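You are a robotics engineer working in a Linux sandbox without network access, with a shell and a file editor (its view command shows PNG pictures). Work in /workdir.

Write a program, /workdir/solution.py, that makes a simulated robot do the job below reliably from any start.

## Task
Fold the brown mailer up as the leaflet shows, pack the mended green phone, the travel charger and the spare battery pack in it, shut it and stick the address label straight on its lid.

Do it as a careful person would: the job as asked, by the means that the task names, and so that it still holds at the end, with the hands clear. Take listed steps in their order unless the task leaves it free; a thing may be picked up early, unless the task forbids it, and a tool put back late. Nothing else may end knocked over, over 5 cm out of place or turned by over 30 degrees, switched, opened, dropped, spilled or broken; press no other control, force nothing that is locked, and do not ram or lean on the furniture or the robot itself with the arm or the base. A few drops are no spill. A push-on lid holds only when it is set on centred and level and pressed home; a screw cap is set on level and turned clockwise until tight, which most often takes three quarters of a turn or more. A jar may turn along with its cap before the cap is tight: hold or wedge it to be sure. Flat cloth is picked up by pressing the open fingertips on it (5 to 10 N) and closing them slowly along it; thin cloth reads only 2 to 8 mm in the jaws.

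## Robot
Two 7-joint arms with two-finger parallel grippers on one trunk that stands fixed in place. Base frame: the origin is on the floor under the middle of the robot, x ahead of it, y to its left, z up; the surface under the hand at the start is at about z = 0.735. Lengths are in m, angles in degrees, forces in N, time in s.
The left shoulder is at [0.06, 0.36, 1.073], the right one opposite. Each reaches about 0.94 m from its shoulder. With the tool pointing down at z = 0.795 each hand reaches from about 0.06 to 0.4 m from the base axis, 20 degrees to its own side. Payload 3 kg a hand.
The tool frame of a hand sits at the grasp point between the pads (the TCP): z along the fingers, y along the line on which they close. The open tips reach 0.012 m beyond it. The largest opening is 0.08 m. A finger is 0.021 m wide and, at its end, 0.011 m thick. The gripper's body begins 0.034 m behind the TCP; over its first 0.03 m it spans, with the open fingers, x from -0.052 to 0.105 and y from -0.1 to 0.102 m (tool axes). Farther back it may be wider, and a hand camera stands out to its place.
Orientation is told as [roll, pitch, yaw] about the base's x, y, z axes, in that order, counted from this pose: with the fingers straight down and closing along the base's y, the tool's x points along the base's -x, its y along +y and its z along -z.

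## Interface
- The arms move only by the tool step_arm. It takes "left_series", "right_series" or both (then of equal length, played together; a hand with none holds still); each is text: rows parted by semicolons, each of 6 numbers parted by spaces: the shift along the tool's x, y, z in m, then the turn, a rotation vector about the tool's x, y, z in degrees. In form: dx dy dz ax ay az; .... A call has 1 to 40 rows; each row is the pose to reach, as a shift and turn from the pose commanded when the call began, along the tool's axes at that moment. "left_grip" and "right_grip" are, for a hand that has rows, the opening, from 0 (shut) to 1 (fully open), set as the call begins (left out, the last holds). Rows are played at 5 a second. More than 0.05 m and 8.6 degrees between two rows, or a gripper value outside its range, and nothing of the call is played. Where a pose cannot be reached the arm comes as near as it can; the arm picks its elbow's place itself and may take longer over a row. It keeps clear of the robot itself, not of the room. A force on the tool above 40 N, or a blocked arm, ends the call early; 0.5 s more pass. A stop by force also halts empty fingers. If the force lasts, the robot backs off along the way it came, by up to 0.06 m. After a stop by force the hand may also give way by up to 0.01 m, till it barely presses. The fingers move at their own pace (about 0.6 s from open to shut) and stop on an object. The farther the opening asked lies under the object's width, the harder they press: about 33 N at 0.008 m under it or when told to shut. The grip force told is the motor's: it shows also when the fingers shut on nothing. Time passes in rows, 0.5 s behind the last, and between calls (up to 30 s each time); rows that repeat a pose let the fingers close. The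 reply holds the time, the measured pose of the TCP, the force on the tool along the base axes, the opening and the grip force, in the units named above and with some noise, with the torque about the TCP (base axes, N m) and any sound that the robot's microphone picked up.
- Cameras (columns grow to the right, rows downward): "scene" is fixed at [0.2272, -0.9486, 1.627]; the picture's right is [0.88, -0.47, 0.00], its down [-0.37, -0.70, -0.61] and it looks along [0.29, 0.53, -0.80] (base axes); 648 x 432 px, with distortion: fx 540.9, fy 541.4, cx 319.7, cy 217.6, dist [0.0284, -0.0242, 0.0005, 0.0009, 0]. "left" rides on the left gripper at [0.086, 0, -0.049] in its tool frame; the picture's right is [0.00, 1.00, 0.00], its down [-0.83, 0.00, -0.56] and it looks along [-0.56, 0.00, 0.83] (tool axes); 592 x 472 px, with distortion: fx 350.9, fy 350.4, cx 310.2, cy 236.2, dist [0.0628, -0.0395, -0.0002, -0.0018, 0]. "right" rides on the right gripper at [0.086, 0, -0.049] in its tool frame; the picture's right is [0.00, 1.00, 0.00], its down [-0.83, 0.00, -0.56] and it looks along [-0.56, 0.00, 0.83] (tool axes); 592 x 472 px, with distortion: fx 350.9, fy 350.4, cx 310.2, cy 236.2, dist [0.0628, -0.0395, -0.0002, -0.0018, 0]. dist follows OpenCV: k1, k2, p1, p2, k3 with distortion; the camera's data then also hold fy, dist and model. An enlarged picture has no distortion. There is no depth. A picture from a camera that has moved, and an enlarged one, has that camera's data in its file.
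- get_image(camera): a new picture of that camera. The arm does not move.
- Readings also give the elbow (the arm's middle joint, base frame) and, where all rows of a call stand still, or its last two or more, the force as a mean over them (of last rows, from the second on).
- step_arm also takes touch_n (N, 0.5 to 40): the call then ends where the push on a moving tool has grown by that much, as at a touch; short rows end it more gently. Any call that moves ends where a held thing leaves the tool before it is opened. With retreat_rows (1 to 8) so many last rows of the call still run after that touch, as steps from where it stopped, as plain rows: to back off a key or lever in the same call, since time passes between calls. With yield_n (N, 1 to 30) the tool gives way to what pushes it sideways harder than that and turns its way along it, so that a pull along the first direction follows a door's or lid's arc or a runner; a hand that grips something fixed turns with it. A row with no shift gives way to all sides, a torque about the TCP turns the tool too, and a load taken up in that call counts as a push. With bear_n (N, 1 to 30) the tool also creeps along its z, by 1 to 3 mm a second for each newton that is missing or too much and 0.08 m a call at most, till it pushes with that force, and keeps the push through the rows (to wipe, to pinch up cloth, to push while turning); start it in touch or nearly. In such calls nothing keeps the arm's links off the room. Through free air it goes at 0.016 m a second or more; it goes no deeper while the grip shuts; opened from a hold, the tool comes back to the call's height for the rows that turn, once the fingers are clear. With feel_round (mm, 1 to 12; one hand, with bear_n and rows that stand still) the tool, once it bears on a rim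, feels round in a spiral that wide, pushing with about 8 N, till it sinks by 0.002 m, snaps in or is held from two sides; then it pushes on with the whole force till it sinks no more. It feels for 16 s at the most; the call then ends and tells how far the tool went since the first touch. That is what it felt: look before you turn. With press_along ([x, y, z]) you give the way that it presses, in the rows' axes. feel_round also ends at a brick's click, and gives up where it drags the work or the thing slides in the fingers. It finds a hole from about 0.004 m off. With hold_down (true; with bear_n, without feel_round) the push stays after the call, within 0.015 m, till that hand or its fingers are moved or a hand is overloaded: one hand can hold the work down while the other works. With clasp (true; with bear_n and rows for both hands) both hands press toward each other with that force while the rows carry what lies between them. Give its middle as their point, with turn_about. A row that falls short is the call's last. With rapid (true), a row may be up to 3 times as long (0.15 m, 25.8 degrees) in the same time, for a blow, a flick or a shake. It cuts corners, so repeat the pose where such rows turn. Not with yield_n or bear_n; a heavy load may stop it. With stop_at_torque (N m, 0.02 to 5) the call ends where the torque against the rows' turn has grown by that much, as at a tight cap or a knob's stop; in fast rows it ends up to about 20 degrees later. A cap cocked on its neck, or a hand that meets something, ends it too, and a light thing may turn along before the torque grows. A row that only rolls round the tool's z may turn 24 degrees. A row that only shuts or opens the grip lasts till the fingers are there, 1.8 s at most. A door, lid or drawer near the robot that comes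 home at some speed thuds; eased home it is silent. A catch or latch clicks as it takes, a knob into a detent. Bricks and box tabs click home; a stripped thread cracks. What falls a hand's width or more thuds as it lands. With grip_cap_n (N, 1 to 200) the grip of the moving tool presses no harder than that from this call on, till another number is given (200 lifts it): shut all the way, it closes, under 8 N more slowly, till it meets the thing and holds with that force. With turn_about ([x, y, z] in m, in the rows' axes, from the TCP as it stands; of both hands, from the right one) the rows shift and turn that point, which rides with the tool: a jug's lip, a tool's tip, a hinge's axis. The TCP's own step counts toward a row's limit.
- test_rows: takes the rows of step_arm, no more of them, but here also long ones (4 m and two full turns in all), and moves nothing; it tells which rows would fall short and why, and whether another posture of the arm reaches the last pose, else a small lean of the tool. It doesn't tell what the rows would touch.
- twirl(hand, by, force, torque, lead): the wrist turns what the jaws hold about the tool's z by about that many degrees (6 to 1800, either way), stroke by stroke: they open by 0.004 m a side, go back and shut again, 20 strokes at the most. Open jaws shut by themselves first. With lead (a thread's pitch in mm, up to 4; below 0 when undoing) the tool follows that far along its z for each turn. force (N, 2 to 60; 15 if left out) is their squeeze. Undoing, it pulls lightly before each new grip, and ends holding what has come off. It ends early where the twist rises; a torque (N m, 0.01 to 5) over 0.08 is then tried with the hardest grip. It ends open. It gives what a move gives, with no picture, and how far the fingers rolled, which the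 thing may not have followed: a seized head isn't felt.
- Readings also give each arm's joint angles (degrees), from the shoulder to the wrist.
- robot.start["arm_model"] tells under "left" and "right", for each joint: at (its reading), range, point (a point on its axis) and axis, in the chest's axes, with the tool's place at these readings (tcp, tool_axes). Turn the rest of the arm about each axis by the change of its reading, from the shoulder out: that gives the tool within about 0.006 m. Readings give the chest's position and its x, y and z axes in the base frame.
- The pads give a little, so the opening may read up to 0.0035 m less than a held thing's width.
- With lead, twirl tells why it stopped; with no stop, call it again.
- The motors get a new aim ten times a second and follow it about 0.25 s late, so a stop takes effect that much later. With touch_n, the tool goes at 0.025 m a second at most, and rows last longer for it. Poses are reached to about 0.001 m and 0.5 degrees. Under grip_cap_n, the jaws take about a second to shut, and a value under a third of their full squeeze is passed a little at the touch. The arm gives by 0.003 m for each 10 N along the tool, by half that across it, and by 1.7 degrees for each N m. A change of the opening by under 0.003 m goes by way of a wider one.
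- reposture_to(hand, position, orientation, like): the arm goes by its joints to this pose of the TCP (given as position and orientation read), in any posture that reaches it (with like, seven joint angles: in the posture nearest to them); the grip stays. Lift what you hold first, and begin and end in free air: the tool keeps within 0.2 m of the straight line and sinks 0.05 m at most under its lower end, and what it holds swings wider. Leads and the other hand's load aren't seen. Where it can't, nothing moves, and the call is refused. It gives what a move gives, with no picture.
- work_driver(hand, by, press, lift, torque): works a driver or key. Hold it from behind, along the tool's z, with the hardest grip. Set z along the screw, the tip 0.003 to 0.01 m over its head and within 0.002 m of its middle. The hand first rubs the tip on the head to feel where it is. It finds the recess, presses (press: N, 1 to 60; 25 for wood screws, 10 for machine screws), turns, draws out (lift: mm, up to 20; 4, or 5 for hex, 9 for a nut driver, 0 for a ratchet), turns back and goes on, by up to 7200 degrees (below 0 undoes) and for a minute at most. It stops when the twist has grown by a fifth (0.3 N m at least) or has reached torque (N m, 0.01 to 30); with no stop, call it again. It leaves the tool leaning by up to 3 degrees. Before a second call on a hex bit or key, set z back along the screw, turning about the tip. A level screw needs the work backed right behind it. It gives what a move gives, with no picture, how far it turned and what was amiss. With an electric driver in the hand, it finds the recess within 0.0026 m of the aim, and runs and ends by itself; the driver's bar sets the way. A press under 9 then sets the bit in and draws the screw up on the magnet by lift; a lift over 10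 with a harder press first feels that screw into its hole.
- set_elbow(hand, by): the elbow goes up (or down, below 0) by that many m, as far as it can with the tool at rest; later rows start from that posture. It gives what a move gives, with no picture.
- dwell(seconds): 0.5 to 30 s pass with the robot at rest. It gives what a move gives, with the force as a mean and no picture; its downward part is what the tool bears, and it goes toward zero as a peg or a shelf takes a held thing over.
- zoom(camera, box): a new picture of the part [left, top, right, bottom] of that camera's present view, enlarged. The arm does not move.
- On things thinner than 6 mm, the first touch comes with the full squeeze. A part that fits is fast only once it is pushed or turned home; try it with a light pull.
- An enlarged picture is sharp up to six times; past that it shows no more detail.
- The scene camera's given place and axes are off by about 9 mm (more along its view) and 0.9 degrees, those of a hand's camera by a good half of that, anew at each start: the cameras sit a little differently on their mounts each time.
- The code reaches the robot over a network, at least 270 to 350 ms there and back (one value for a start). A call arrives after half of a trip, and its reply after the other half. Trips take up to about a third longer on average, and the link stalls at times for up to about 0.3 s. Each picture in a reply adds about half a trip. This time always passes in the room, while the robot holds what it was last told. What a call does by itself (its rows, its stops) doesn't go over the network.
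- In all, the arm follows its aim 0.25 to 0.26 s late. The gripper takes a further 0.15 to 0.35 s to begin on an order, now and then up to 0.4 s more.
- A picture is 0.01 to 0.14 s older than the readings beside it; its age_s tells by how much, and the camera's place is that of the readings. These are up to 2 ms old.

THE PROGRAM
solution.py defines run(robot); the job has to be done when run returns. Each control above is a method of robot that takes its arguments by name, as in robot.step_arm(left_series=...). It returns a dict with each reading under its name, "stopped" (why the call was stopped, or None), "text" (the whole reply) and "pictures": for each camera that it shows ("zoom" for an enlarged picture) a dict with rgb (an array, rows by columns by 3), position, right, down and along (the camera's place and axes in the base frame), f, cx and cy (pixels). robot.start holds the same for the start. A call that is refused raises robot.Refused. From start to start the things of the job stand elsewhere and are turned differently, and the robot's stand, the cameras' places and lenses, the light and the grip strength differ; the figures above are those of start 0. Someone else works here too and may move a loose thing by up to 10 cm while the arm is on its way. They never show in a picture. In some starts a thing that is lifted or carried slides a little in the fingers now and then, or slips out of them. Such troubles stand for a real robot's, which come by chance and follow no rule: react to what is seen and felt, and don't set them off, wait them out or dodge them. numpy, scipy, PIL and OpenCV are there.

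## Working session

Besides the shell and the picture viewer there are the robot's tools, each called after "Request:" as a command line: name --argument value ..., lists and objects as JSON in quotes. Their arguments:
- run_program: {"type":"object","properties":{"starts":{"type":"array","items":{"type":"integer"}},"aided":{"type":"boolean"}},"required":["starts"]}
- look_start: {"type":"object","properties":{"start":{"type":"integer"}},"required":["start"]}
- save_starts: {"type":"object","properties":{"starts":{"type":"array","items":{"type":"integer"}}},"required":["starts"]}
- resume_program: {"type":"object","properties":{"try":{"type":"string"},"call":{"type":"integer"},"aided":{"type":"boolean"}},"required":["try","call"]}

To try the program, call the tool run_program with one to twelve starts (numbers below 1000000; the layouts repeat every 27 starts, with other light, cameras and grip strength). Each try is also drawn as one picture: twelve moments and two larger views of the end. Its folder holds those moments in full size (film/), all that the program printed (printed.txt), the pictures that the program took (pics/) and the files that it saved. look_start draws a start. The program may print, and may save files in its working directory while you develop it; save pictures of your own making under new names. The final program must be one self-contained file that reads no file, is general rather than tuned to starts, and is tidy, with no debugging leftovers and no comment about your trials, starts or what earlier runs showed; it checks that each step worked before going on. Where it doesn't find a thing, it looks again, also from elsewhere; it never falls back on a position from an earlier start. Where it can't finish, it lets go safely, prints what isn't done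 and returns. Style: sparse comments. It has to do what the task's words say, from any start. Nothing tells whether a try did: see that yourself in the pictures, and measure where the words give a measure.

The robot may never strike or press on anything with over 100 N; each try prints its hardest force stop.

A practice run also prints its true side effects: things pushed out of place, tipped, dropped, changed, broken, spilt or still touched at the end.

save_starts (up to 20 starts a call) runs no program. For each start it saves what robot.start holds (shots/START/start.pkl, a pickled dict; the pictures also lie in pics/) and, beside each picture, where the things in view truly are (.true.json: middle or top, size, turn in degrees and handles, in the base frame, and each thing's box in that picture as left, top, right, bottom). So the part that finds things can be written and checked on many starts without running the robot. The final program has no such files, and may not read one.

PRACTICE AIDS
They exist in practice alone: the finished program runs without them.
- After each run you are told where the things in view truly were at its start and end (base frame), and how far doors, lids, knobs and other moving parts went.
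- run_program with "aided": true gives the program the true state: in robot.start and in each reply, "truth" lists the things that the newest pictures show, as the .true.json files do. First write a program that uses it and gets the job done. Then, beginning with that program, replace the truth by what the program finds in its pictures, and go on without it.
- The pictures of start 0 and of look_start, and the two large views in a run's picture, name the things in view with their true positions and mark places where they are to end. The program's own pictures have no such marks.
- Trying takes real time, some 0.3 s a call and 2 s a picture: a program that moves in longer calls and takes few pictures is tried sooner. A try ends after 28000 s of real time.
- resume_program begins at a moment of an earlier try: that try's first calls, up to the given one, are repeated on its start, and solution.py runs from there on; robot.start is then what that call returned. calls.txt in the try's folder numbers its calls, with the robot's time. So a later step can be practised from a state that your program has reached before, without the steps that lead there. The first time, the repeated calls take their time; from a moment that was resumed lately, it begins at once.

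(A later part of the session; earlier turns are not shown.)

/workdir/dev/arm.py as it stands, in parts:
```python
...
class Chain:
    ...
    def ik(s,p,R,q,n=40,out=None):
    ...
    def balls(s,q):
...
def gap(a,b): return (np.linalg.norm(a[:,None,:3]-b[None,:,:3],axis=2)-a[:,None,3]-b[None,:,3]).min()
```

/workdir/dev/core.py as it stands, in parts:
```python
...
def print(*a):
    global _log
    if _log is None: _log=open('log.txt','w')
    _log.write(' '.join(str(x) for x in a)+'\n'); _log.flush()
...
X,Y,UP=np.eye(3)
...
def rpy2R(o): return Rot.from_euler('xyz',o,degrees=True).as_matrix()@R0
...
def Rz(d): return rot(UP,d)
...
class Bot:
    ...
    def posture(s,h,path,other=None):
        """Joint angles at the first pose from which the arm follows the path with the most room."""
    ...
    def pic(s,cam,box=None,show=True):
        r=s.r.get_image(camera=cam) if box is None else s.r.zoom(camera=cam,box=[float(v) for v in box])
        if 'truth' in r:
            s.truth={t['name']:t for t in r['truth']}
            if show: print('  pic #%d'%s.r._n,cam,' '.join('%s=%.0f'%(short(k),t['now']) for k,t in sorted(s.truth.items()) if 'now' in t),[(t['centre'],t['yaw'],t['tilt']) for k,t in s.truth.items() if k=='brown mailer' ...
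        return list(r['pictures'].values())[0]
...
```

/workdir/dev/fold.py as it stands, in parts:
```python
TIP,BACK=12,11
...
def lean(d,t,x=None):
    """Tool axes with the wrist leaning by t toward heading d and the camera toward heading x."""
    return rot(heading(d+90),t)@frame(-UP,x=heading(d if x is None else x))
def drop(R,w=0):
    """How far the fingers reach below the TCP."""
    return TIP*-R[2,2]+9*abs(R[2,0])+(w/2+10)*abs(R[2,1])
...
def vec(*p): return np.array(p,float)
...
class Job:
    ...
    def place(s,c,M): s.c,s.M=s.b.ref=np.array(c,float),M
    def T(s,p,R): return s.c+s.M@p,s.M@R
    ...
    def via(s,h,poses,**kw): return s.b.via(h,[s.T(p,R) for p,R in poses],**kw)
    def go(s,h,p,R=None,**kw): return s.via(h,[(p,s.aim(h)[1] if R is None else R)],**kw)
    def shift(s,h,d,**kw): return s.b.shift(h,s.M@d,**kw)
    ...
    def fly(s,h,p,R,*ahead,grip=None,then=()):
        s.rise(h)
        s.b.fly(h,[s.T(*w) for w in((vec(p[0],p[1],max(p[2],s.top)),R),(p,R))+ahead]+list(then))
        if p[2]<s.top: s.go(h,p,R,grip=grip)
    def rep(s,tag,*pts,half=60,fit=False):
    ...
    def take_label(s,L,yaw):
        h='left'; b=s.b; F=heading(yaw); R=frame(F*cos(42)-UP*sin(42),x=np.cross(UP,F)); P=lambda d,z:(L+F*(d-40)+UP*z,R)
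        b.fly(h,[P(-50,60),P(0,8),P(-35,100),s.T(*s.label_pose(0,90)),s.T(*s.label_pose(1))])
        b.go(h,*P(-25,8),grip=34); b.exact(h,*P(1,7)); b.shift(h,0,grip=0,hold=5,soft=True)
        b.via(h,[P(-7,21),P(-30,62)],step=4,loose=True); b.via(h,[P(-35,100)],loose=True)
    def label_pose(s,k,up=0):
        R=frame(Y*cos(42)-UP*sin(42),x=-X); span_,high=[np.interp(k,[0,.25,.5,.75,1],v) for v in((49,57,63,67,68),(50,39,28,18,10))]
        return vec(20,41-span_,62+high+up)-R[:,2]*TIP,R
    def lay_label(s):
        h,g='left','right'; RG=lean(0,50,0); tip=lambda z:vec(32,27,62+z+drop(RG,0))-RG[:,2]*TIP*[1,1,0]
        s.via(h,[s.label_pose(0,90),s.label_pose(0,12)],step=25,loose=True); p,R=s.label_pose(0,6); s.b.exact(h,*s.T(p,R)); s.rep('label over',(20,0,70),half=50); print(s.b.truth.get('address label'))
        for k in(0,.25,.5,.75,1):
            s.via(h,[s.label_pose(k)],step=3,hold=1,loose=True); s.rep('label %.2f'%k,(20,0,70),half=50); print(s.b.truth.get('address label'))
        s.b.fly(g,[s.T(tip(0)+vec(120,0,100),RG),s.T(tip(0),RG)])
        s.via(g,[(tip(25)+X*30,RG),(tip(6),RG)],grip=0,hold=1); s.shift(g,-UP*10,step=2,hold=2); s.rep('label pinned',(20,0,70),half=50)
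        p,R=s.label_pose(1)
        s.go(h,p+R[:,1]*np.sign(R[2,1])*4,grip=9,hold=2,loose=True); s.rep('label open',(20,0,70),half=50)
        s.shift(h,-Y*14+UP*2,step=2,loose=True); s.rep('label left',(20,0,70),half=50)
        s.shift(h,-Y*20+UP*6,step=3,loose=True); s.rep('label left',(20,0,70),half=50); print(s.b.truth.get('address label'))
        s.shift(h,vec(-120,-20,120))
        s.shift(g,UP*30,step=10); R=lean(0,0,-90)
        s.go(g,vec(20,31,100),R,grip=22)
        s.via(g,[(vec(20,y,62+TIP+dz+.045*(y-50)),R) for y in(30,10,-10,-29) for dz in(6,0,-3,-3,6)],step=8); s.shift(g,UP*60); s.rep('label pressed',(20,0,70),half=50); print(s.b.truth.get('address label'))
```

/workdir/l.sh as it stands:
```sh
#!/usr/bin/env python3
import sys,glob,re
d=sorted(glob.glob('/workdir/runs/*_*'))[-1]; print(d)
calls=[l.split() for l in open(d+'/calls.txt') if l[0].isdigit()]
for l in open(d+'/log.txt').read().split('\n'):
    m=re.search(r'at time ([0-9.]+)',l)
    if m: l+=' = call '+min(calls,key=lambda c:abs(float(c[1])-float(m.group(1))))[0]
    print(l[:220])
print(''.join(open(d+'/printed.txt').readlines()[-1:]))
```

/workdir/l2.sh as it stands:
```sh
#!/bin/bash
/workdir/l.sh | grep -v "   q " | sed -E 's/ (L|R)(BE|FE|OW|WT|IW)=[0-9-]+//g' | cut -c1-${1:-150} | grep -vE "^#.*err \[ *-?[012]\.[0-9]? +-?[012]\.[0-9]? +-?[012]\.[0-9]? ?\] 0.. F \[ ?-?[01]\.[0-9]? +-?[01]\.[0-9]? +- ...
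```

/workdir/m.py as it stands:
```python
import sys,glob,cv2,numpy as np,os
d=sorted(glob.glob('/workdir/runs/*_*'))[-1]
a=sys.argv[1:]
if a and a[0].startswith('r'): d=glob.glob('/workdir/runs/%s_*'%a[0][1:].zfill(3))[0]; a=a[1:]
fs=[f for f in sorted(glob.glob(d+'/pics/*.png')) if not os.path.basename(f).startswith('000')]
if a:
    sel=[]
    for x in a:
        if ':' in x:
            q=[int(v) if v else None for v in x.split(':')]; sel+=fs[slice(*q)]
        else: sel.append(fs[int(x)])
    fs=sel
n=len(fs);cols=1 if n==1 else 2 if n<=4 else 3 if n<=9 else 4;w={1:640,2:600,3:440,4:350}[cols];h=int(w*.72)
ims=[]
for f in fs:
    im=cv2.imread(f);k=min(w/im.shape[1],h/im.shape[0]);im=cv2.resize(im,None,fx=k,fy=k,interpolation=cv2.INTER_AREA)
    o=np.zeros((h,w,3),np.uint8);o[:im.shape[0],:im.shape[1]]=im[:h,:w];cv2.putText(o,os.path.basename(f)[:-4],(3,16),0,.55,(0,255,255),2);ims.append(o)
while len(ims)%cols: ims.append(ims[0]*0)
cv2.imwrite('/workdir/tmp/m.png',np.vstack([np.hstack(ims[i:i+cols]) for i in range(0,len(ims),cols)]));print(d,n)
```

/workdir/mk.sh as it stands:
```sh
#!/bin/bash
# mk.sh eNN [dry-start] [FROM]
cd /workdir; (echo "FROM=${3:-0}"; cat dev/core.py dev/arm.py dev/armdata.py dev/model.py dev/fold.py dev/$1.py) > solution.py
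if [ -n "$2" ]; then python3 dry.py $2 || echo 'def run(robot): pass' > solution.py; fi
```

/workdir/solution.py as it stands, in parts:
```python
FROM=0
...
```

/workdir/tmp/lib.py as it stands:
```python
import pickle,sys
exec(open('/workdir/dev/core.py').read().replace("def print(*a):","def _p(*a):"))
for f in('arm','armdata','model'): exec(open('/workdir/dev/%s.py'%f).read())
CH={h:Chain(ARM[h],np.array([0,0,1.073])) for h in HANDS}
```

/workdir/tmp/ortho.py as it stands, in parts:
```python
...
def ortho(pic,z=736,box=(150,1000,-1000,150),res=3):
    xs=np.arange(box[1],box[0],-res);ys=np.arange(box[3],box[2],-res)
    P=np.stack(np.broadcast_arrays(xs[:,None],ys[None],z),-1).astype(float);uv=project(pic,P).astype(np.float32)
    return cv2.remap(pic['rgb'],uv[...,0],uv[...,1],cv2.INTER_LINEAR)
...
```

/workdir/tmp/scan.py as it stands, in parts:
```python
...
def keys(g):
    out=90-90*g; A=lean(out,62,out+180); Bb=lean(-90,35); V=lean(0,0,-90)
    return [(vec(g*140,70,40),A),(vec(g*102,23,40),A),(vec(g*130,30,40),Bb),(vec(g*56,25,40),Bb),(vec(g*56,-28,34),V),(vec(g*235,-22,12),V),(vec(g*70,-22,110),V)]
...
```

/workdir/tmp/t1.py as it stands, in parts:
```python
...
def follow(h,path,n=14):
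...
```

```bash
cd /workdir; cat > dev/e24.py <<'E'
def run(robot):
    j=s=Job(robot); b=s.b; s.top=150; s.free=1; s.A.update(FW=83,BW=88,L=95,LOW=90,ROW=90,LWT=90,RWT=90,LIW=90,RIW=90,TF=88,LLW=93,RLW=93,LFE=90,RFE=90,LBE=90,RBE=90)
    j.place(vec(627,-318,738.5),Rz(-90.6)); h='right'
    if robot.start['time']<1: j.fly('right',vec(25,-28,130),lean(0,0,0))
    if FROM<1:
        R=lean(0,0,-90)@Rz(90)
        R=lean(0,0,-90); s.go(h,vec(0,80,120),R,grip=80); s.go(h,vec(0,80,30),R); s.go(h,vec(0,-5,30),R,step=10); s.go(h,vec(0,20,30)); s.go(h,vec(0,20,130))
        if robot.start['time']<1: j.place(vec(560,-318,738.5),Rz(-90.6))
        b.go('right',vec(560,-560,1000)); b.shift('left',UP*80)
    s.rep('moved',(0,0,30),half=90,fit=True); print('>> STEP 1 at time',b.last['time'])
    s.take_label(vec(466,21,810.3),-5); s.lay_label()
    b.fly('right',[(vec(540,-330,980),rpy2R([0,34,0]))]); b.pic('right')
E
./mk.sh e24 7 2>&1 | tail -20
```

```text
!! call 4 ['right'] ik 0 gap 2 [-23  37  29 104 -24  45  19] 9 32 [-122.6  -26.8  311.3] [-41.5 -27.9 327. ]
!! call 5 ['right'] ik 0 gap 3 [-19  47  24 101 -29  38  22] 9 32 [-122.6  -26.8  311.3] [-39.5 -28.6 297. ]
!! call 6 ['right'] ik 0 gap 22 [-22  37  24 121 -32  28  26] 0 32 [-116.7  -26.8  285.3] [-35.1 -39.7 237. ]
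!! call 7 ['right'] ik 0 gap 44 [-22  40  24 116 -31  31  25] 0 32 [-116.7  -26.8  285.3] [-30.2 -91.6 237. ]
!! call 8 ['right'] ik 0 gap 25 [-28  28  32 118 -23  40  20] 9 32 [-122.6  -26.8  311.3] [-40.6 -88.3 337. ]
Traceback (most recent call last):
  File "/workdir/dry.py", line 81, in <module>
    m=Mock();G['run'](m);seen={}
             ~~~~~~~~^^^
  File "<string>", line 580, in run
  File "<string>", line 560, in lay_label
  File "<string>", line 61, in fly
Trouble: out of reach
```

```bash
cd /workdir; ./mk.sh e24; cat > tmp/t8.py <<'E'
exec(open('/workdir/tmp/t1.py').read().split("if __name__")[0])
for c in ((560,-318),(540,-280)):
  j.place(vec(*c,738.5),Rz(-90))
  o=follow('left',[s.label_pose(0,90),s.label_pose(1)])[0]; print(c,o); BL=j.b.chain['left'].balls(o[-1].astype(float))
  for d in (30,45,60,75,90):
    for t in (35,45,55):
      for cam in (d,d+180):
        R=lean(d,t,cam); p=vec(25,27,62+drop(R))-R[:,2]*TIP*[1,1,0]
        f=j.b.posture('right',[j.T(p-R[:,2]*80+UP*30,R),j.T(p,R)],BL)
        q=f[0][1]; ch=j.b.chain['right']; r,e=ch.ik(*j.T(p,R),q)
        if f[0][0]>-5: print(d,t,cam,round(f[0][0]),round(gap(ch.balls(r),BL)),r.round())
E
cd tmp; python3 t8.py
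```

```text
(560, -318) (0, -30, np.int64(2), 106, array([ 69,  58, -14,  58, -42,  49,  -2]), array([ 70,  69, -15,  56, -44,  44,   7]))
30 55 30 -1 35 [ -14.   42.    2.  101.   37.   82. -152.]
45 55 45 3 39 [ -10.   47.    1.   91.   28.   91. -157.]
60 55 60 5 41 [ -25.   54.   24.   84.    4.   96. -153.]
75 55 75 5 42 [ -20.   57.   23.   77.   -4.  103. -160.]
(540, -280) (0, -41, np.int64(2), 106, array([ 59,  47,   3,  75, -62,  50,  10]), array([ 61,  58,   0,  73, -68,  45,  21]))
30 55 30 -3 33 [ -11.   39.    2.  107.   40.   79. -153.]
45 55 45 0 37 [ -31.   47.   28.  100.   14.   81. -145.]
60 55 60 1 38 [ -24.   50.   25.   91.    6.   91. -151.]
75 55 75 2 38 [ -18.   53.   24.   85.   -2.   98. -158.]
90 55 90 1 38 [   4.   52.    0.   81.    4.  102. -177.]
```

```bash
cd /workdir; python3 - <<'E'
import re
f=open('dev/fold.py').read()
f=f.replace("RG=lean(0,50,0); tip=lambda z:vec(32,27,62+z+drop(RG,0))-RG[:,2]*TIP*[1,1,0]","RG=lean(60,52); tip=lambda z:vec(22,27,62+z+drop(RG,0))-RG[:,2]*TIP*[1,1,0]")
f=f.replace("s.b.fly(g,[s.T(tip(0)+vec(120,0,100),RG),s.T(tip(0),RG)])\n        s.via(g,[(tip(25)+X*30,RG),(tip(6),RG)]","s.b.fly(g,[s.T(tip(0)+vec(130,40,80),RG),s.T(tip(0),RG)])\n        s.via(g,[(tip(30)+vec(40,40,0),RG),(tip(6),RG)]")
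f=f.replace("s.shift(g,UP*30,step=10); R=lean(0,0,-90)\n        s.go(g,vec(20,31,100),R,grip=22)","s.shift(g,UP*50,step=10); R=lean(0,0,0)\n        s.go(g,vec(20,31,100),R,grip=0)")
f=f.replace("s.via(g,[(vec(20,y,62+TIP+dz+.045*(y-50)),R) for y in(30,10,-10,-29) for dz in(6,0,-3,-3,6)],step=8)","s.via(g,[(vec(x,y,62+TIP+dz+.045*(y-50)),R) for y in(28,0,-28) for x in(3,37) for dz in(6,0,-3,-3,6)],step=8)")
open('dev/fold.py','w').write(f)
e=open('dev/e24.py').read()
e=e.replace("j.fly('right',vec(25,-28,130),lean(0,0,0))","b.go('left',vec(400,150,1000)); j.fly('right',vec(25,-28,130),lean(0,0,0))").replace("R=lean(0,0,-90)@Rz(90)\n        R=lean(0,0,-90); s.go","R=lean(0,0,-90); s.go")
open('dev/e24.py','w').write(e)
E
./mk.sh e24 7 2>&1 | tail -20
```

```text
!! call 27 ['right'] ik 0 gap 36 [  -9   49    3   87   17   93 -161] 8 26 [ 20.  -18.4 177.2] [ 34.9  49.3 144. ]
!! call 28 ['left'] ik 0 gap 39 [ 59  69   6  55 -66  50  12] 8 26 [ 20.  -15.7 180.2] [ 34.9  49.3 136. ]
!! call 29 ['left'] ik 0 gap 41 [ 60  66   5  58 -67  51  14] 8 26 [ 20.  -17.4 180.5] [ 34.9  49.3 136. ]
!! call 33 ['right'] ik 0 gap -30 [ 16  21 -13 131   9  29 -94] 8 32 [-100.   -69.7  308.2] [-60.2 -52.1 307. ]
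!! call 34 ['right'] ik 0 gap -48 [ 14  20 -13 137  11  24 -96] 7 32 [-100.   -83.7  292.6] [-75.2 -85.  284.7]
!! call 35 ['right'] ik 0 gap -60 [ 15  17 -13 142  11  21 -96] 15 32 [-100.  -119.1  292.2] [ -74.6 -113.5  283.5]
!! call 36 ['right'] ik 0 gap -26 [ 18   8 -17 143   4  30 -92] 15 32 [-100.  -119.1  292.2] [ -44.  -110.3  313.5]
  near right BW body #7:3
  near right L body #7:3 #8:4
  near right LOW body #7:3 #8:3
  near right LWT body #7:3 #8:3
  near right LIW body #7:3 #8:3
  near right LLW body #7:3 #8:4
  near right ROW body #7:3 #8:3
  near right RWT body #7:3 #8:3
  near right RIW body #7:3 #8:3
  near right RLW body #7:3 #8:4
  near right BW finger #7:-5
  near right L finger #7:-5 #8:-5 #9:-5 #27:-2 #34:-2 #35:-2
dry ok gap -60 38 calls 91 s
```

```bash
cd /workdir; sed -i 's/s.shift(h,vec(-120,-20,120))/s.shift(h,vec(-60,-20,80)); s.b.go(h,vec(400,100,1000))/' dev/fold.py; sed -i 's/vec(0,80,30),R); s.go(h,vec(0,-5,30),R,step=10); s.go(h,vec(0,20,30))/vec(0,80,38),R); s.go(h,vec(0,-5,38),R,step=10); s.go(h,vec(0,20,38))/' dev/e24.py; ./mk.sh e24 7 2>&1 | grep -v near; wc solution.py
```

```text
!! call 26 ['right'] ik 0 gap 35 [  -9   48    3   87   17   94 -161] 8 26 [ 20.  -18.4 177.2] [ 34.9  49.3 146. ]
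!! call 27 ['right'] ik 0 gap 36 [  -9   49    3   87   17   93 -161] 8 26 [ 20.  -18.4 177.2] [ 34.9  49.3 144. ]
!! call 28 ['left'] ik 0 gap 39 [ 59  69   6  55 -66  50  12] 8 26 [ 20.  -15.7 180.2] [ 34.9  49.3 136. ]
!! call 29 ['left'] ik 0 gap 41 [ 60  66   5  58 -67  51  14] 8 26 [ 20.  -17.4 180.5] [ 34.9  49.3 136. ]
dry ok gap 35 39 calls 94 s
  580  2294 39149 solution.py
```

Request:
resume_program --try "086_start7" --call 407 --aided true

```text
start 7: the program ran to its end; ended at 906 s after 52 calls; force stops 0; side effects: none; picture: runs/089_start7/film.png
truly, at the start (base frame, m): brown mailer middle [0.547, -0.282, 0.738], turned 132.0 degrees; mended green phone middle [0.558, -0.632, 0.743], turned 1.0 degrees; brown mailer inside top [0.544, -0.285, 0.74], turned 132.0 degrees; travel charger middle [0.399, -0.657, 0.745], turned 134.0 degrees; spare battery pack middle [0.644, -0.739, 0.743], turned 92.0 degrees; address label middle [0.466, 0.021, 0.81], turned -95.0 degrees; brown mailer right front ear middle [0.533, -0.145, 0.738], turned to -0.0 degrees (shut 90.0, open 0.0); label feeder middle [0.509, 0.017, 0.772], turned -95.0 degrees; brown mailer front wall middle [0.608, -0.228, 0.738], turned to 0.0 degrees (shut 90.0, open 0.0); brown mailer left lid wing middle [0.495, -0.468, 0.738], turned to 0.0 degrees (shut 90.0, open 0.0); brown mailer right outer wall middle [0.465, -0.189, 0.738], turned to -0.0 degrees (shut 90.0, open 0.0); brown mailer tuck flap middle [0.368, -0.441, 0.738], turned to -0.0 degrees (shut 90.0, open 0.0); brown mailer right wall top middle [0.442, -0.164, 0.738], turned to -0.0 degrees (shut 90.0, open 0.0); brown mailer lid middle [0.425, -0.39, 0.738], turned to -0.0 degrees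 (shut 90.0, open 0.0); brown mailer right inner wall middle [0.421, -0.139, 0.738], turned to -0.0 degrees (shut 90.0, open 0.0); brown mailer left back ear middle [0.561, -0.42, 0.738], turned to 0.0 degrees (shut 90.0, open 0.0)
truly, at the end (base frame, m): brown mailer middle [0.557, -0.319, 0.738], turned -90.0 degrees; address label middle [0.563, -0.34, 0.799], turned -91.0 degrees; brown mailer lid middle [0.562, -0.319, 0.797], turned to 95.7 degrees (shut 90.0, open 0.0); brown mailer right wall top middle [0.557, -0.409, 0.8], turned to 83.6 degrees (shut 90.0, open 0.0); brown mailer left wall top middle [0.557, -0.229, 0.8], turned to 78.6 degrees (shut 90.0, open 0.0); brown mailer tuck flap middle [0.51, -0.319, 0.768], turned to 83.2 degrees (shut 90.0, open 0.0); brown mailer front wall middle [0.502, -0.319, 0.768], turned to 82.7 degrees (shut 90.0, open 0.0); brown mailer right lid wing middle [0.563, -0.4, 0.775], turned to 92.5 degrees (shut 90.0, open 0.0); brown mailer back wall middle [0.61, -0.319, 0.769], turned to 86.9 degrees (shut 90.0, open 0.0); brown mailer right inner wall middle [0.557, -0.406, 0.771], turned to 95.7 degrees (shut 90.0, open 0.0); brown mailer left lid wing middle [0.563, -0.242, 0.775], turned to 103.2 degrees (shut 90.0, open 0.0); brown mailer right front ear middle [0.524, -0.409, 0.77], turned to 89.6 degrees (shut 90.0, open 0.0); brown mailer right outer wall middle [0.557, -0.413, 0.769], turned to 89.5 degrees (shut 90.0, open 0.0); brown mailer left inner wall middle [0.557, -0.233, 0.771], turned to 100.6 degrees (shut 90.0, open 0.0); brown mailer left front ear middle [0.525, -0.229, 0.77], turned to 89.4 degrees (shut 90.0, open 0.0); brown mailer left outer wall middle [0.557, -0.226, 0.769], turned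 to 89.6 degrees (shut 90.0, open 0.0)
truly, parts that move: brown mailer right front ear turns from 90 (shut) to 0 (open) degrees: -0 at the start, -0 to 89.7 on the way, 89.6 at the end; brown mailer front wall turns from 90 (shut) to 0 (open) degrees: 0 at the start, 0 to 82.7 on the way, 82.7 at the end; brown mailer left lid wing turns from 90 (shut) to 0 (open) degrees: 0 at the start, 0 to 103.3 on the way, 103.2 at the end; brown mailer right outer wall turns from 90 (shut) to 0 (open) degrees: -0 at the start, -0 to 89.6 on the way, 89.5 at the end; brown mailer tuck flap turns from 90 (shut) to 0 (open) degrees: -0 at the start, -0 to 86 on the way, 83.2 at the end; brown mailer right wall top turns from 90 (shut) to 0 (open) degrees: -0 at the start, -0 to 83.7 on the way, 83.6 at the end; brown mailer lid turns from 90 (shut) to 0 (open) degrees: -0 at the start, -0 to 95.7 on the way, 95.7 at the end; brown mailer right inner wall turns from 90 (shut) to 0 (open) degrees: -0 at the start, -0 to 95.7 on the way, 95.7 at the end
```

```bash
cd /workdir; ./l2.sh 330; python3 m.py -12:
```

```text
/workdir/runs/089_start7
#4 t=806 r [-4.6 79.9 41.5] err [-4.6 -0.1  3.5] 0.3 F [ 0.4 -0.2  0.8] w 79.9 g 116 
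#5 t=809 r [-1.7 -3.2 39.7] err [-1.7  1.8  1.7] 0.3 F [-1.1  2.4  0.7] w 79.9 g 126 
>> moved BW=89 L=93 LLW=103 RLW=93 ([0.558, -0.318, 0.738], -90.0, 0)
>> STEP 1 at time 815.6 = call 415
#16 t=830 l [-340.5 -136.5   82.3] err [ 0.1 -1.7  3.9] 0.8 F [-2.1 -3.   9.9] w 4.4 g 457 
#18 t=836 l [-346.8 -170.3  171.9] err [-3.2  0.4  0.1] 0.1 F [ 0.2 -0.2  0.2] w 0.2 g 397 
>> label over BW=89 FW=83 L=93 LLW=103 RLW=93 TF=86 ([0.558, -0.318, 0.738], -90.0, 0)
{'name': 'address label', 'centre': [0.574, -0.34, 0.832], 'size': [0.062, 0.08, 0.0], 'yaw': -91.0, 'tilt': 46, 'foot_top_z': [0.803, 0.861]}
>> label 0.00 BW=89 FW=83 L=93 LLW=103 RLW=93 TF=86 ([0.558, -0.318, 0.738], -90.0, 0)
{'name': 'address label', 'centre': [0.575, -0.341, 0.828], 'size': [0.062, 0.08, 0.0], 'yaw': -91.0, 'tilt': 42, 'foot_top_z': [0.801, 0.855]}
>> label 0.25 BW=89 FW=83 L=93 LLW=103 RLW=93 TF=86 ([0.558, -0.318, 0.738], -90.0, 0)
{'name': 'address label', 'centre': [0.571, -0.341, 0.822], 'size': [0.062, 0.08, 0.0], 'yaw': -91.0, 'tilt': 31, 'foot_top_z': [0.801, 0.844]}
>> label 0.50 BW=89 FW=83 L=93 LLW=103 RLW=93 TF=86 ([0.558, -0.318, 0.738], -90.0, 0)
{'name': 'address label', 'centre': [0.566, -0.339, 0.817], 'size': [0.062, 0.08, 0.0], 'yaw': -91.0, 'tilt': 22, 'foot_top_z': [0.801, 0.833]}
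>> label 0.75 BW=89 FW=83 L=93 LLW=103 RLW=93 TF=86 ([0.557, -0.318, 0.738], -90.0, 0)
{'name': 'address label', 'centre': [0.564, -0.339, 0.812], 'size': [0.062, 0.08, 0.0], 'yaw': -91.0, 'tilt': 7, 'foot_top_z': [0.801, 0.823]}
#32 t=857 l [ 20.5 -35.2  82.7] err [0.5 0.7 2.7] 0.3 F [-2.  -0.8  3.1] w 0.1 g 140 
>> label 1.00 BW=89 FW=83 L=94 LLW=103 RLW=92 TF=86 ([0.557, -0.319, 0.738], -90.0, 0)
{'name': 'address label', 'centre': [0.564, -0.34, 0.808], 'size': [0.062, 0.08, 0.0], 'yaw': -91.0, 'tilt': 6, 'foot_top_z': [0.798, 0.817]}
#36 t=866 r [26.3 36.4 77.6] err [-0.5  1.2  5.1] 0.1 F [ 0.3 -0.1 13.4] w 0.1 g 38 
>> label pinned BW=89 FW=83 L=94 LLW=103 RLW=92 TF=86 ([0.557, -0.319, 0.738], -90.0, 0)
>> label open BW=89 FW=83 L=94 LLW=103 RLW=92 TF=85 ([0.557, -0.319, 0.738], -90.0, 0)
>> label left BW=89 FW=83 L=94 LLW=103 RLW=92 TF=85 ([0.557, -0.319, 0.738], -90.0, 0)
>> label left BW=89 FW=83 L=94 LLW=103 RLW=92 TF=85 ([0.557, -0.319, 0.738], -90.0, 0)
{'name': 'address label', 'centre': [0.561, -0.34, 0.799], 'size': [0.062, 0.08, 0.0], 'yaw': -91.0, 'tilt': 3, 'foot_top_z': [0.797, 0.801]}
>> label pressed BW=87 FW=83 L=96 LLW=103 RLW=92 TF=83 ([0.557, -0.319, 0.738], -90.0, 0)
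{'name': 'address label', 'centre': [0.563, -0.34, 0.799], 'size': [0.062, 0.08, 0.0], 'yaw': -91.0, 'tilt': 3, 'foot_top_z': [0.797, 0.801]}
  pic #53 right BW=87 FW=83 LLW=103 L=96 RLW=92 TF=83 [([0.557, -0.319, 0.738], -90.0, 0)]


/workdir/runs/089_start7 12
```

View /workdir/tmp/m.png

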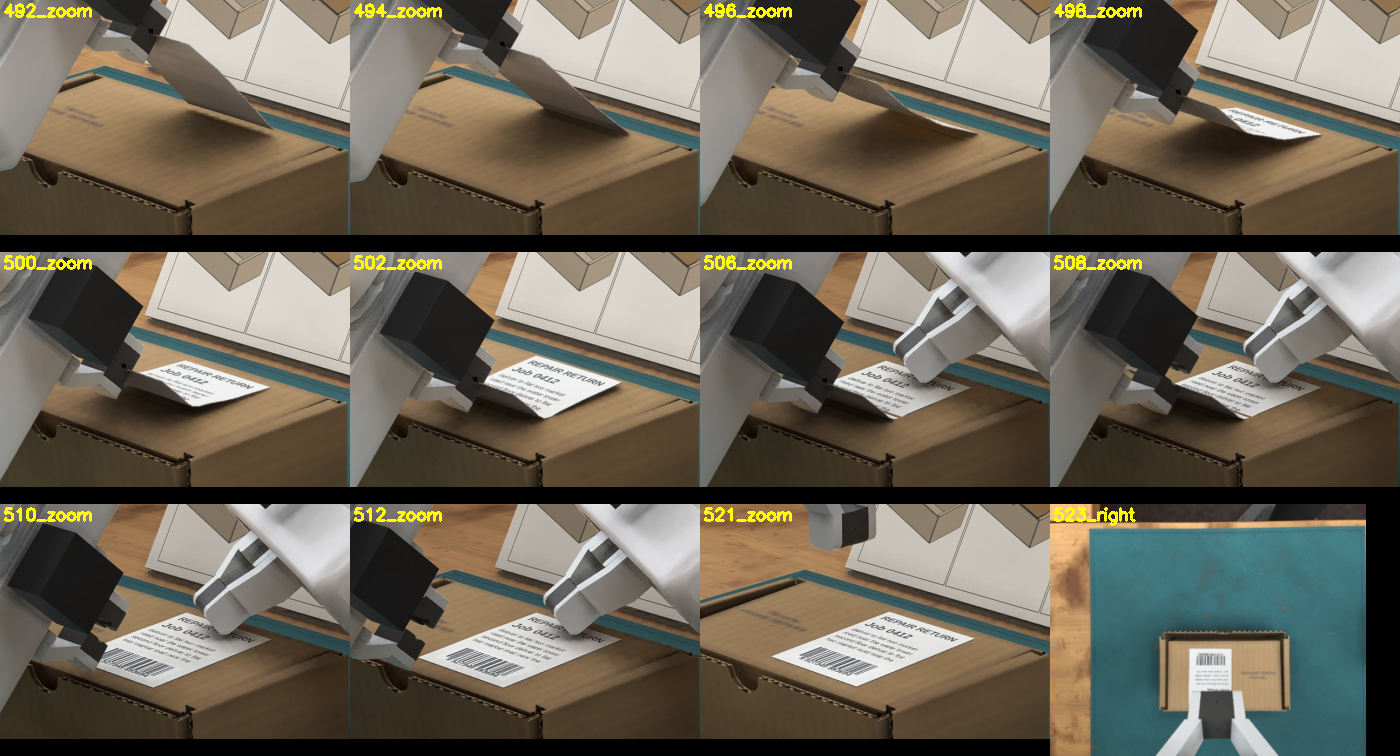

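```bash
cd /workdir; cat tmp/ortho.py; python3 - <<'E'
import cv2,numpy as np
ims=[]
for s in range(20):
    im=cv2.imread('shots/%d/pics/000_scene.png'%s); im=cv2.resize(im,(400,267),interpolation=cv2.INTER_AREA); cv2.putText(im,str(s),(3,20),0,.7,(0,255,255),2); ims.append(im)
cv2.imwrite('tmp/a.png',np.vstack([np.hstack(ims[i:i+4]) for i in range(0,20,4)]))
E
```

```text
import pickle,sys,cv2,numpy as np
from lib import *
def ortho(pic,z=736,box=(150,1000,-1000,150),res=3):
    xs=np.arange(box[1],box[0],-res);ys=np.arange(box[3],box[2],-res)
    P=np.stack(np.broadcast_arrays(xs[:,None],ys[None],z),-1).astype(float);uv=project(pic,P).astype(np.float32)
    return cv2.remap(pic['rgb'],uv[...,0],uv[...,1],cv2.INTER_LINEAR)
if __name__=='__main__':
    ims=[]
    for s in map(int,sys.argv[1:]):
        st=pickle.load(open('/workdir/shots/%d/start.pkl'%s,'rb'));im=np.ascontiguousarray(ortho(st['pictures']['scene'])[...,::-1])
        for x in range(200,1000,100): cv2.line(im,(0,(1000-x)//3),(8 if x%500 else 20,(1000-x)//3),(0,255,255))
        for x in range(200,1000,100):
            for y in range(100,-1000,-100): cv2.circle(im,((150-y)//3,(1000-x)//3),1,(0,0,255) if y==-300 or x==500 else(0,255,255),-1)
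        cv2.putText(im,str(s),(3,16),0,.6,(0,255,255),2);ims.append(im)
    while len(ims)%4: ims.append(ims[0]*0)
    cv2.imwrite('/workdir/tmp/m.png',np.vstack([np.hstack(ims[i:i+4]) for i in range(0,len(ims),4)]))
```

View /workdir/tmp/a.png

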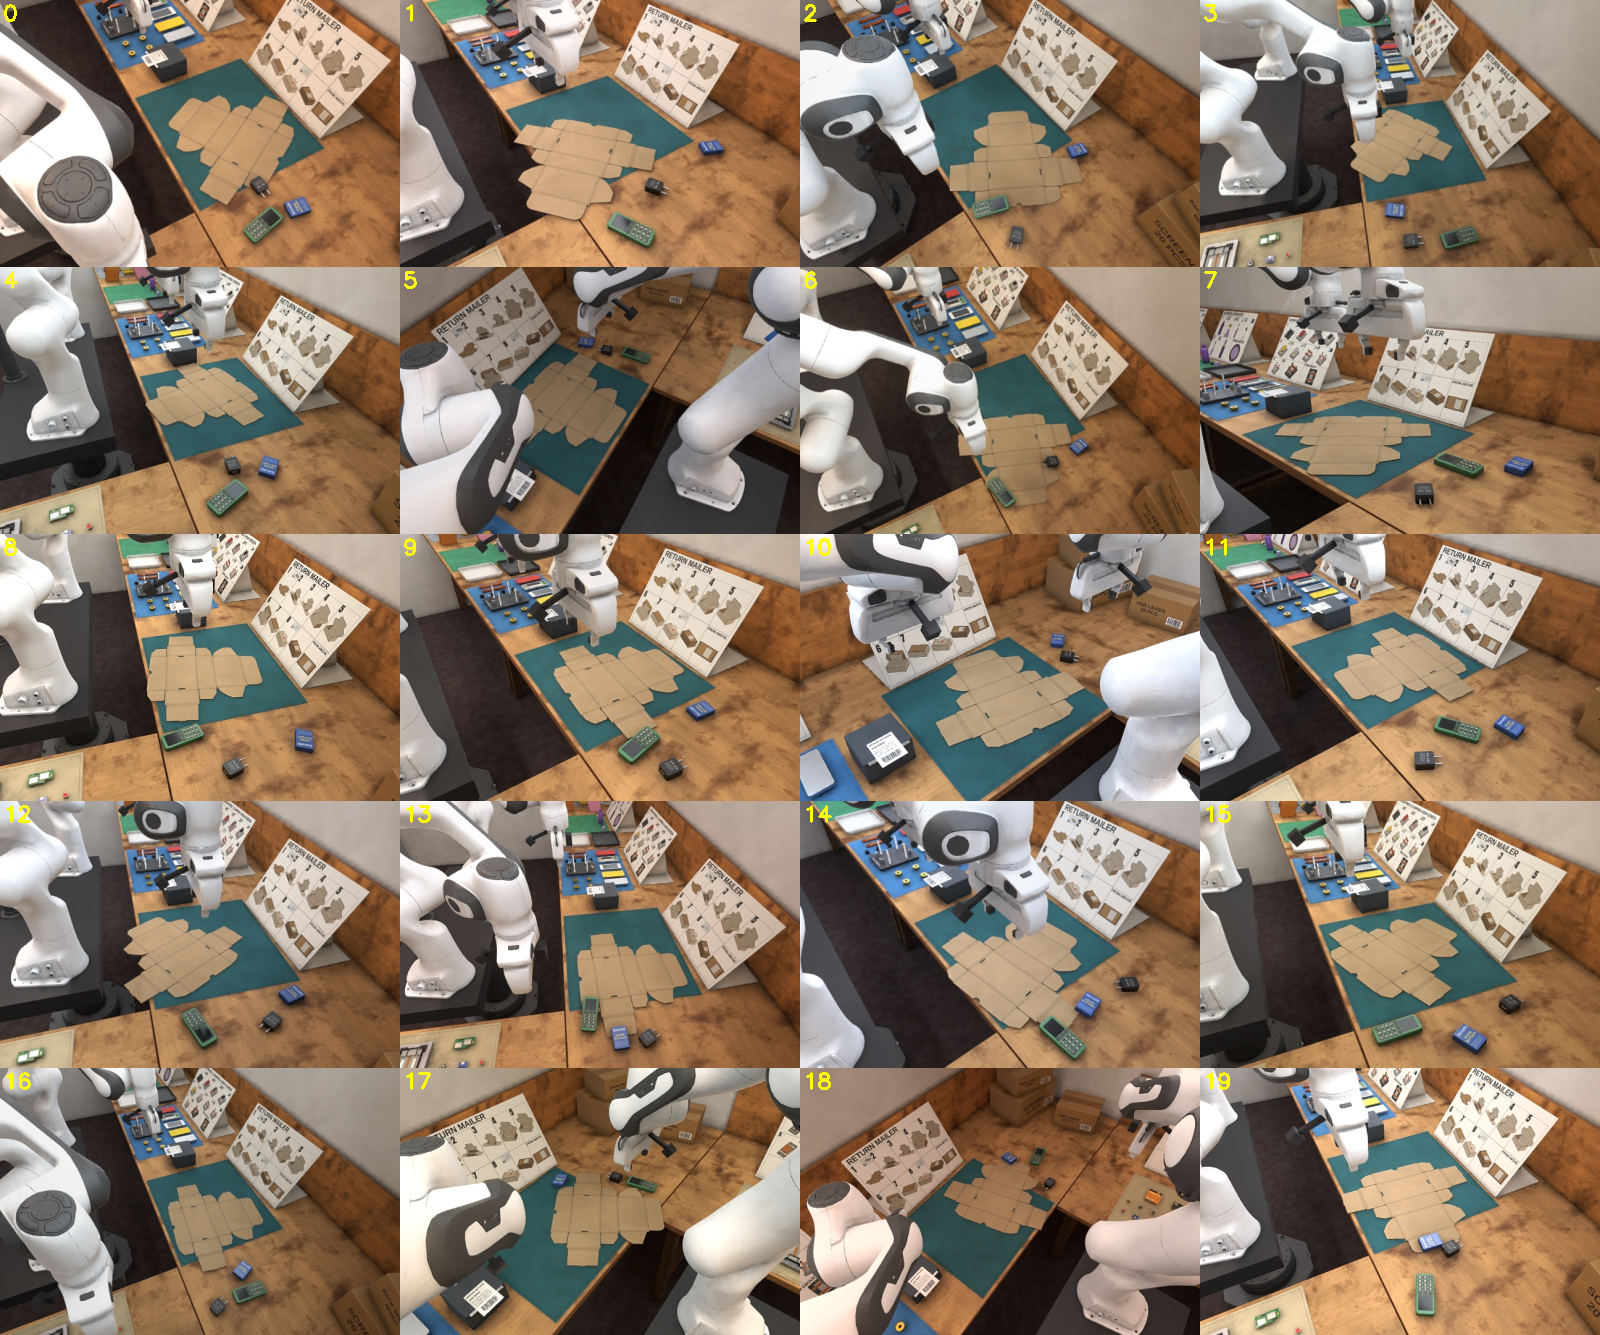

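```bash
cd /workdir/tmp; cat > geo.py <<'E'
import json,pickle,cv2,numpy as np
from ortho import *
for s in range(20):
    st=pickle.load(open('/workdir/shots/%d/start.pkl'%s,'rb')); T={}
    for c in('scene','left','right'):
        t=json.load(open('/workdir/shots/%d/pics/000_%s.true.json'%(s,c))); t=t if isinstance(t,list) else t['things']; T.update({x['name']:x for x in t})
    im=ortho(st['pictures']['scene'],res=2).astype(float); m=((im[...,1]>im[...,0]*1.25)&(im[...,2]>im[...,0]*1.25)&(im[...,2]<im[...,1]*1.3)&(im[...,1]>25)).astype(np.uint8); m[:100]=m[:100]
    m[:,:95]=0
    m=cv2.morphologyEx(m,cv2.MORPH_OPEN,np.ones((3,3))); n,l,stt,_=cv2.connectedComponentsWithStats(m); k=[i for i in range(1,n) if stt[i,4]>300]
    r,c=np.nonzero(np.isin(l,k)); P=np.c_[1000-2*r,150-2*c].astype(np.float32); R=cv2.minAreaRect(P)
    g=lambda n:(np.array(T[n]['centre'])*1000).round().astype(int).tolist()+[T[n].get('yaw')] if n in T else None
    print(s,'mat',np.round(R[0]),np.round(R[1]),round(R[2]),'feeder',g('label feeder'),'leaf',g('leaflet'),'L',(np.array(st['left_position'])*1000).round(),'R',(np.array(st['right_position'])*1000).round(), st['chest position'])
print(T.keys()); print(st.keys())
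E
python3 geo.py
```

```text
0 mat [ 655. -343.] [494. 454.] 90 feeder [576, -34, 772, -89.0] leaf None L [ 480.  -70. 1006.] R [ 192. -758. 1044.] [0.0001, 0.0001, 1.073]
1 mat [ 587. -297.] [490. 446.] 90 feeder [566, 15, 772, -90.0] leaf None L [ 479.  -75. 1024.] R [ 377. -454. 1080.] [-0.0001, -0.0, 1.073]
2 mat [ 581. -321.] [482. 443.] 89 feeder [566, 15, 772, -90.0] leaf None L [540. -96. 996.] R [ 303. -470. 1056.] [0.0, 0.0, 1.0729]
3 mat [ 626. -313.] [486. 444.] 90 feeder [623, 14, 772, -89.0] leaf None L [655. -10. 979.] R [ 440. -463. 1004.] [-0.0001, 0.0002, 1.0729]
4 mat [ 537. -406.] [468. 434.] 90 feeder [516, -85, 772, -90.0] leaf None L [ 480.  -69. 1015.] R [ 447. -525. 1040.] [-0.0001, -0.0, 1.0731]
5 mat [ 518. -371.] [486. 440.] 90 feeder [505, -37, 772, -89.0] leaf None L [ 484.  -39. 1020.] R [ 471. -514. 1027.] [-0.0002, 0.0, 1.073]
6 mat [ 729. -313.] [470. 334.] 90 feeder [662, 21, 772, -88.0] leaf None L [ 517.  -21. 1078.] R [ 420. -524. 1013.] [0.0, -0.0, 1.0731]
7 mat [ 526. -314.] [439. 476.] 0 feeder [509, 17, 772, -95.0] leaf None L [ 602. -116.  972.] R [ 452. -497. 1004.] [0.0001, -0.0001, 1.073]
8 mat [ 597. -327.] [514. 459.] 90 feeder [582, -31, 772, -92.0] leaf None L [ 642.  -27. 1025.] R [ 468. -520. 1053.] [-0.0001, -0.0, 1.0728]
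9 mat [ 626. -308.] [446. 476.] 1 feeder [616, 15, 772, -90.0] leaf None L [ 485.  -15. 1025.] R [ 460. -475. 1021.] [0.0, 0.0001, 1.0729]
10 mat [ 459. -291.] [442. 478.] 0 feeder [501, 23, 772, -89.0] leaf None L [ 477.  -90. 1052.] R [ 344. -524. 1048.] [-0.0001, 0.0, 1.073]
11 mat [ 579. -279.] [456. 485.] 1 feeder [559, 15, 772, -87.0] leaf None L [ 521.  -22. 1058.] R [ 400. -466. 1076.] [-0.0001, 0.0, 1.0731]
12 mat [ 524. -373.] [462. 432.] 90 feeder [489, -31, 772, -87.0] leaf None L [ 407.  -54. 1047.] R [ 460. -519. 1013.] [0.0001, -0.0, 1.0729]
13 mat [ 692. -318.] [446. 483.] 0 feeder [666, 15, 772, -90.0] leaf None L [ 476.  -94. 1041.] R [ 381. -564.  973.] [0.0002, 0.0001, 1.073]
14 mat [ 624. -312.] [448. 484.] 0 feeder [598, 16, 772, -87.0] leaf None L [480. -72. 988.] R [ 457. -492. 1029.] [0.0, -0.0001, 1.073]
15 mat [ 570. -368.] [472. 436.] 90 feeder [572, -32, 772, -87.0] leaf None L [ 476.  -95. 1049.] R [ 399. -415. 1068.] [0.0, 0.0, 1.073]
16 mat [ 623. -357.] [490. 442.] 90 feeder [628, -30, 772, -93.0] leaf None L [479. -76. 983.] R [ 192. -758. 1046.] [-0.0, -0.0002, 1.073]
17 mat [ 571. -338.] [430. 472.] 0 feeder [566, -35, 772, -90.0] leaf None L [484. -38. 993.] R [ 408. -549.  985.] [-0.0, 0.0001, 1.073]
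18 mat [ 582. -357.] [437. 479.] 1 feeder [576, -32, 772, -90.0] leaf None L [578.  -0. 990.] R [ 193. -758. 1035.] [0.0001, 0.0, 1.073]
19 mat [ 661. -344.] [496. 458.] 90 feeder [612, -31, 772, -92.0] leaf None L [482. -50. 971.] R [ 388. -548. 1071.] [0.0, 0.0, 1.073]
dict_keys(['brown mailer', 'mended green phone', 'brown mailer inside', 'travel charger', 'spare battery pack', 'address label', 'label feeder', 'thumb nut', 'brown mailer right front ear', 'brown mailer right lid wing', 'pressure plate', 'brown mailer right back ear', 'brown mailer right inner wall'])
dict_keys(['stopped', 'text', 'time', 'left_position', 'left_orientation', 'left_force', 'left_torque', 'left_gripper_width', 'left_gripper_force', 'left_joint angles', 'left_elbow', 'right_position', 'right_orientation', 'right_force', 'right_torque', 'right_gripper_width', 'right_gripper_force', 'right_joint angles', 'right_elbow', 'chest position', 'chest axes', 'pictures', 'arm_model'])
```

```bash
cd /workdir; nproc; free -g | head -2; python3 - <<'E'
import json,glob
for f in sorted(glob.glob('shots/*/pics/*.true.json')):
    t=json.load(open(f)); t=t if isinstance(t,list) else t['things']
    for x in t:
        if x['name'] in('leaflet',) or 'mat' in x['name']: print(f[6:20],x)
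E
grep -h "leaflet" runs/08*/log.txt | head -3; python3 - <<'E'
import json
t=json.load(open('/workdir/shots/7/pics/000_scene.true.json')); t=t if isinstance(t,list) else t['things']
for x in t[:8]: print(x)
E
```

```text
2
               total        used        free      shared  buff/cache   available
Mem:               3           0           3           0           0           3
{'name': 'brown mailer', 'centre': [0.547, -0.282, 0.738], 'size': [0.186, 0.103, 0.003], 'yaw': 132.0, 'tilt': 0, 'foot_top_z': [0.737, 0.74], 'box': [193, 253, 303, 275]}
{'name': 'mended green phone', 'centre': [0.558, -0.632, 0.743], 'size': [0.048, 0.112, 0.016], 'yaw': 1.0, 'tilt': 0, 'foot_top_z': [0.735, 0.751], 'box': [378, 300, 460, 342]}
{'name': 'brown mailer inside', 'top': [0.544, -0.285, 0.74], 'size': [0.142, 0.076], 'yaw': 132.0}
{'name': 'travel charger', 'centre': [0.399, -0.657, 0.745], 'size': [0.036, 0.061, 0.021], 'yaw': 134.0, 'tilt': 0, 'foot_top_z': [0.735, 0.756], 'box': [347, 349, 379, 386]}
{'name': 'spare battery pack', 'centre': [0.644, -0.739, 0.743], 'size': [0.044, 0.062, 0.017], 'yaw': 92.0, 'tilt': 0, 'foot_top_z': [0.735, 0.752], 'box': [492, 306, 541, 341]}
{'name': 'address label', 'centre': [0.466, 0.021, 0.81], 'size': [0.062, 0.08, 0.0], 'yaw': -95.0, 'tilt': 0, 'foot_top_z': [0.81, 0.811], 'box': [93, 196, 144, 211]}
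{'name': 'brown mailer right front ear', 'centre': [0.533, -0.145, 0.738], 'handles': [[0.519, -0.135, 0.738]], 'moves': 'turns', 'axis': [0.75, 0.66, 0.0], 'pivot': [0.549, -0.16, 0.738], 'now': -0.0, 'shut_open': [90.0, 0.0], 'box': [182, 242, 213, 253]}
{'name': 'label feeder', 'centre': [0.509, 0.017, 0.772], 'size': [0.12, 0.118, 0.075], 'yaw': -95.0, 'tilt': 0, 'foot_top_z': [0.735, 0.81], 'box': [101, 190, 181, 246]}
```

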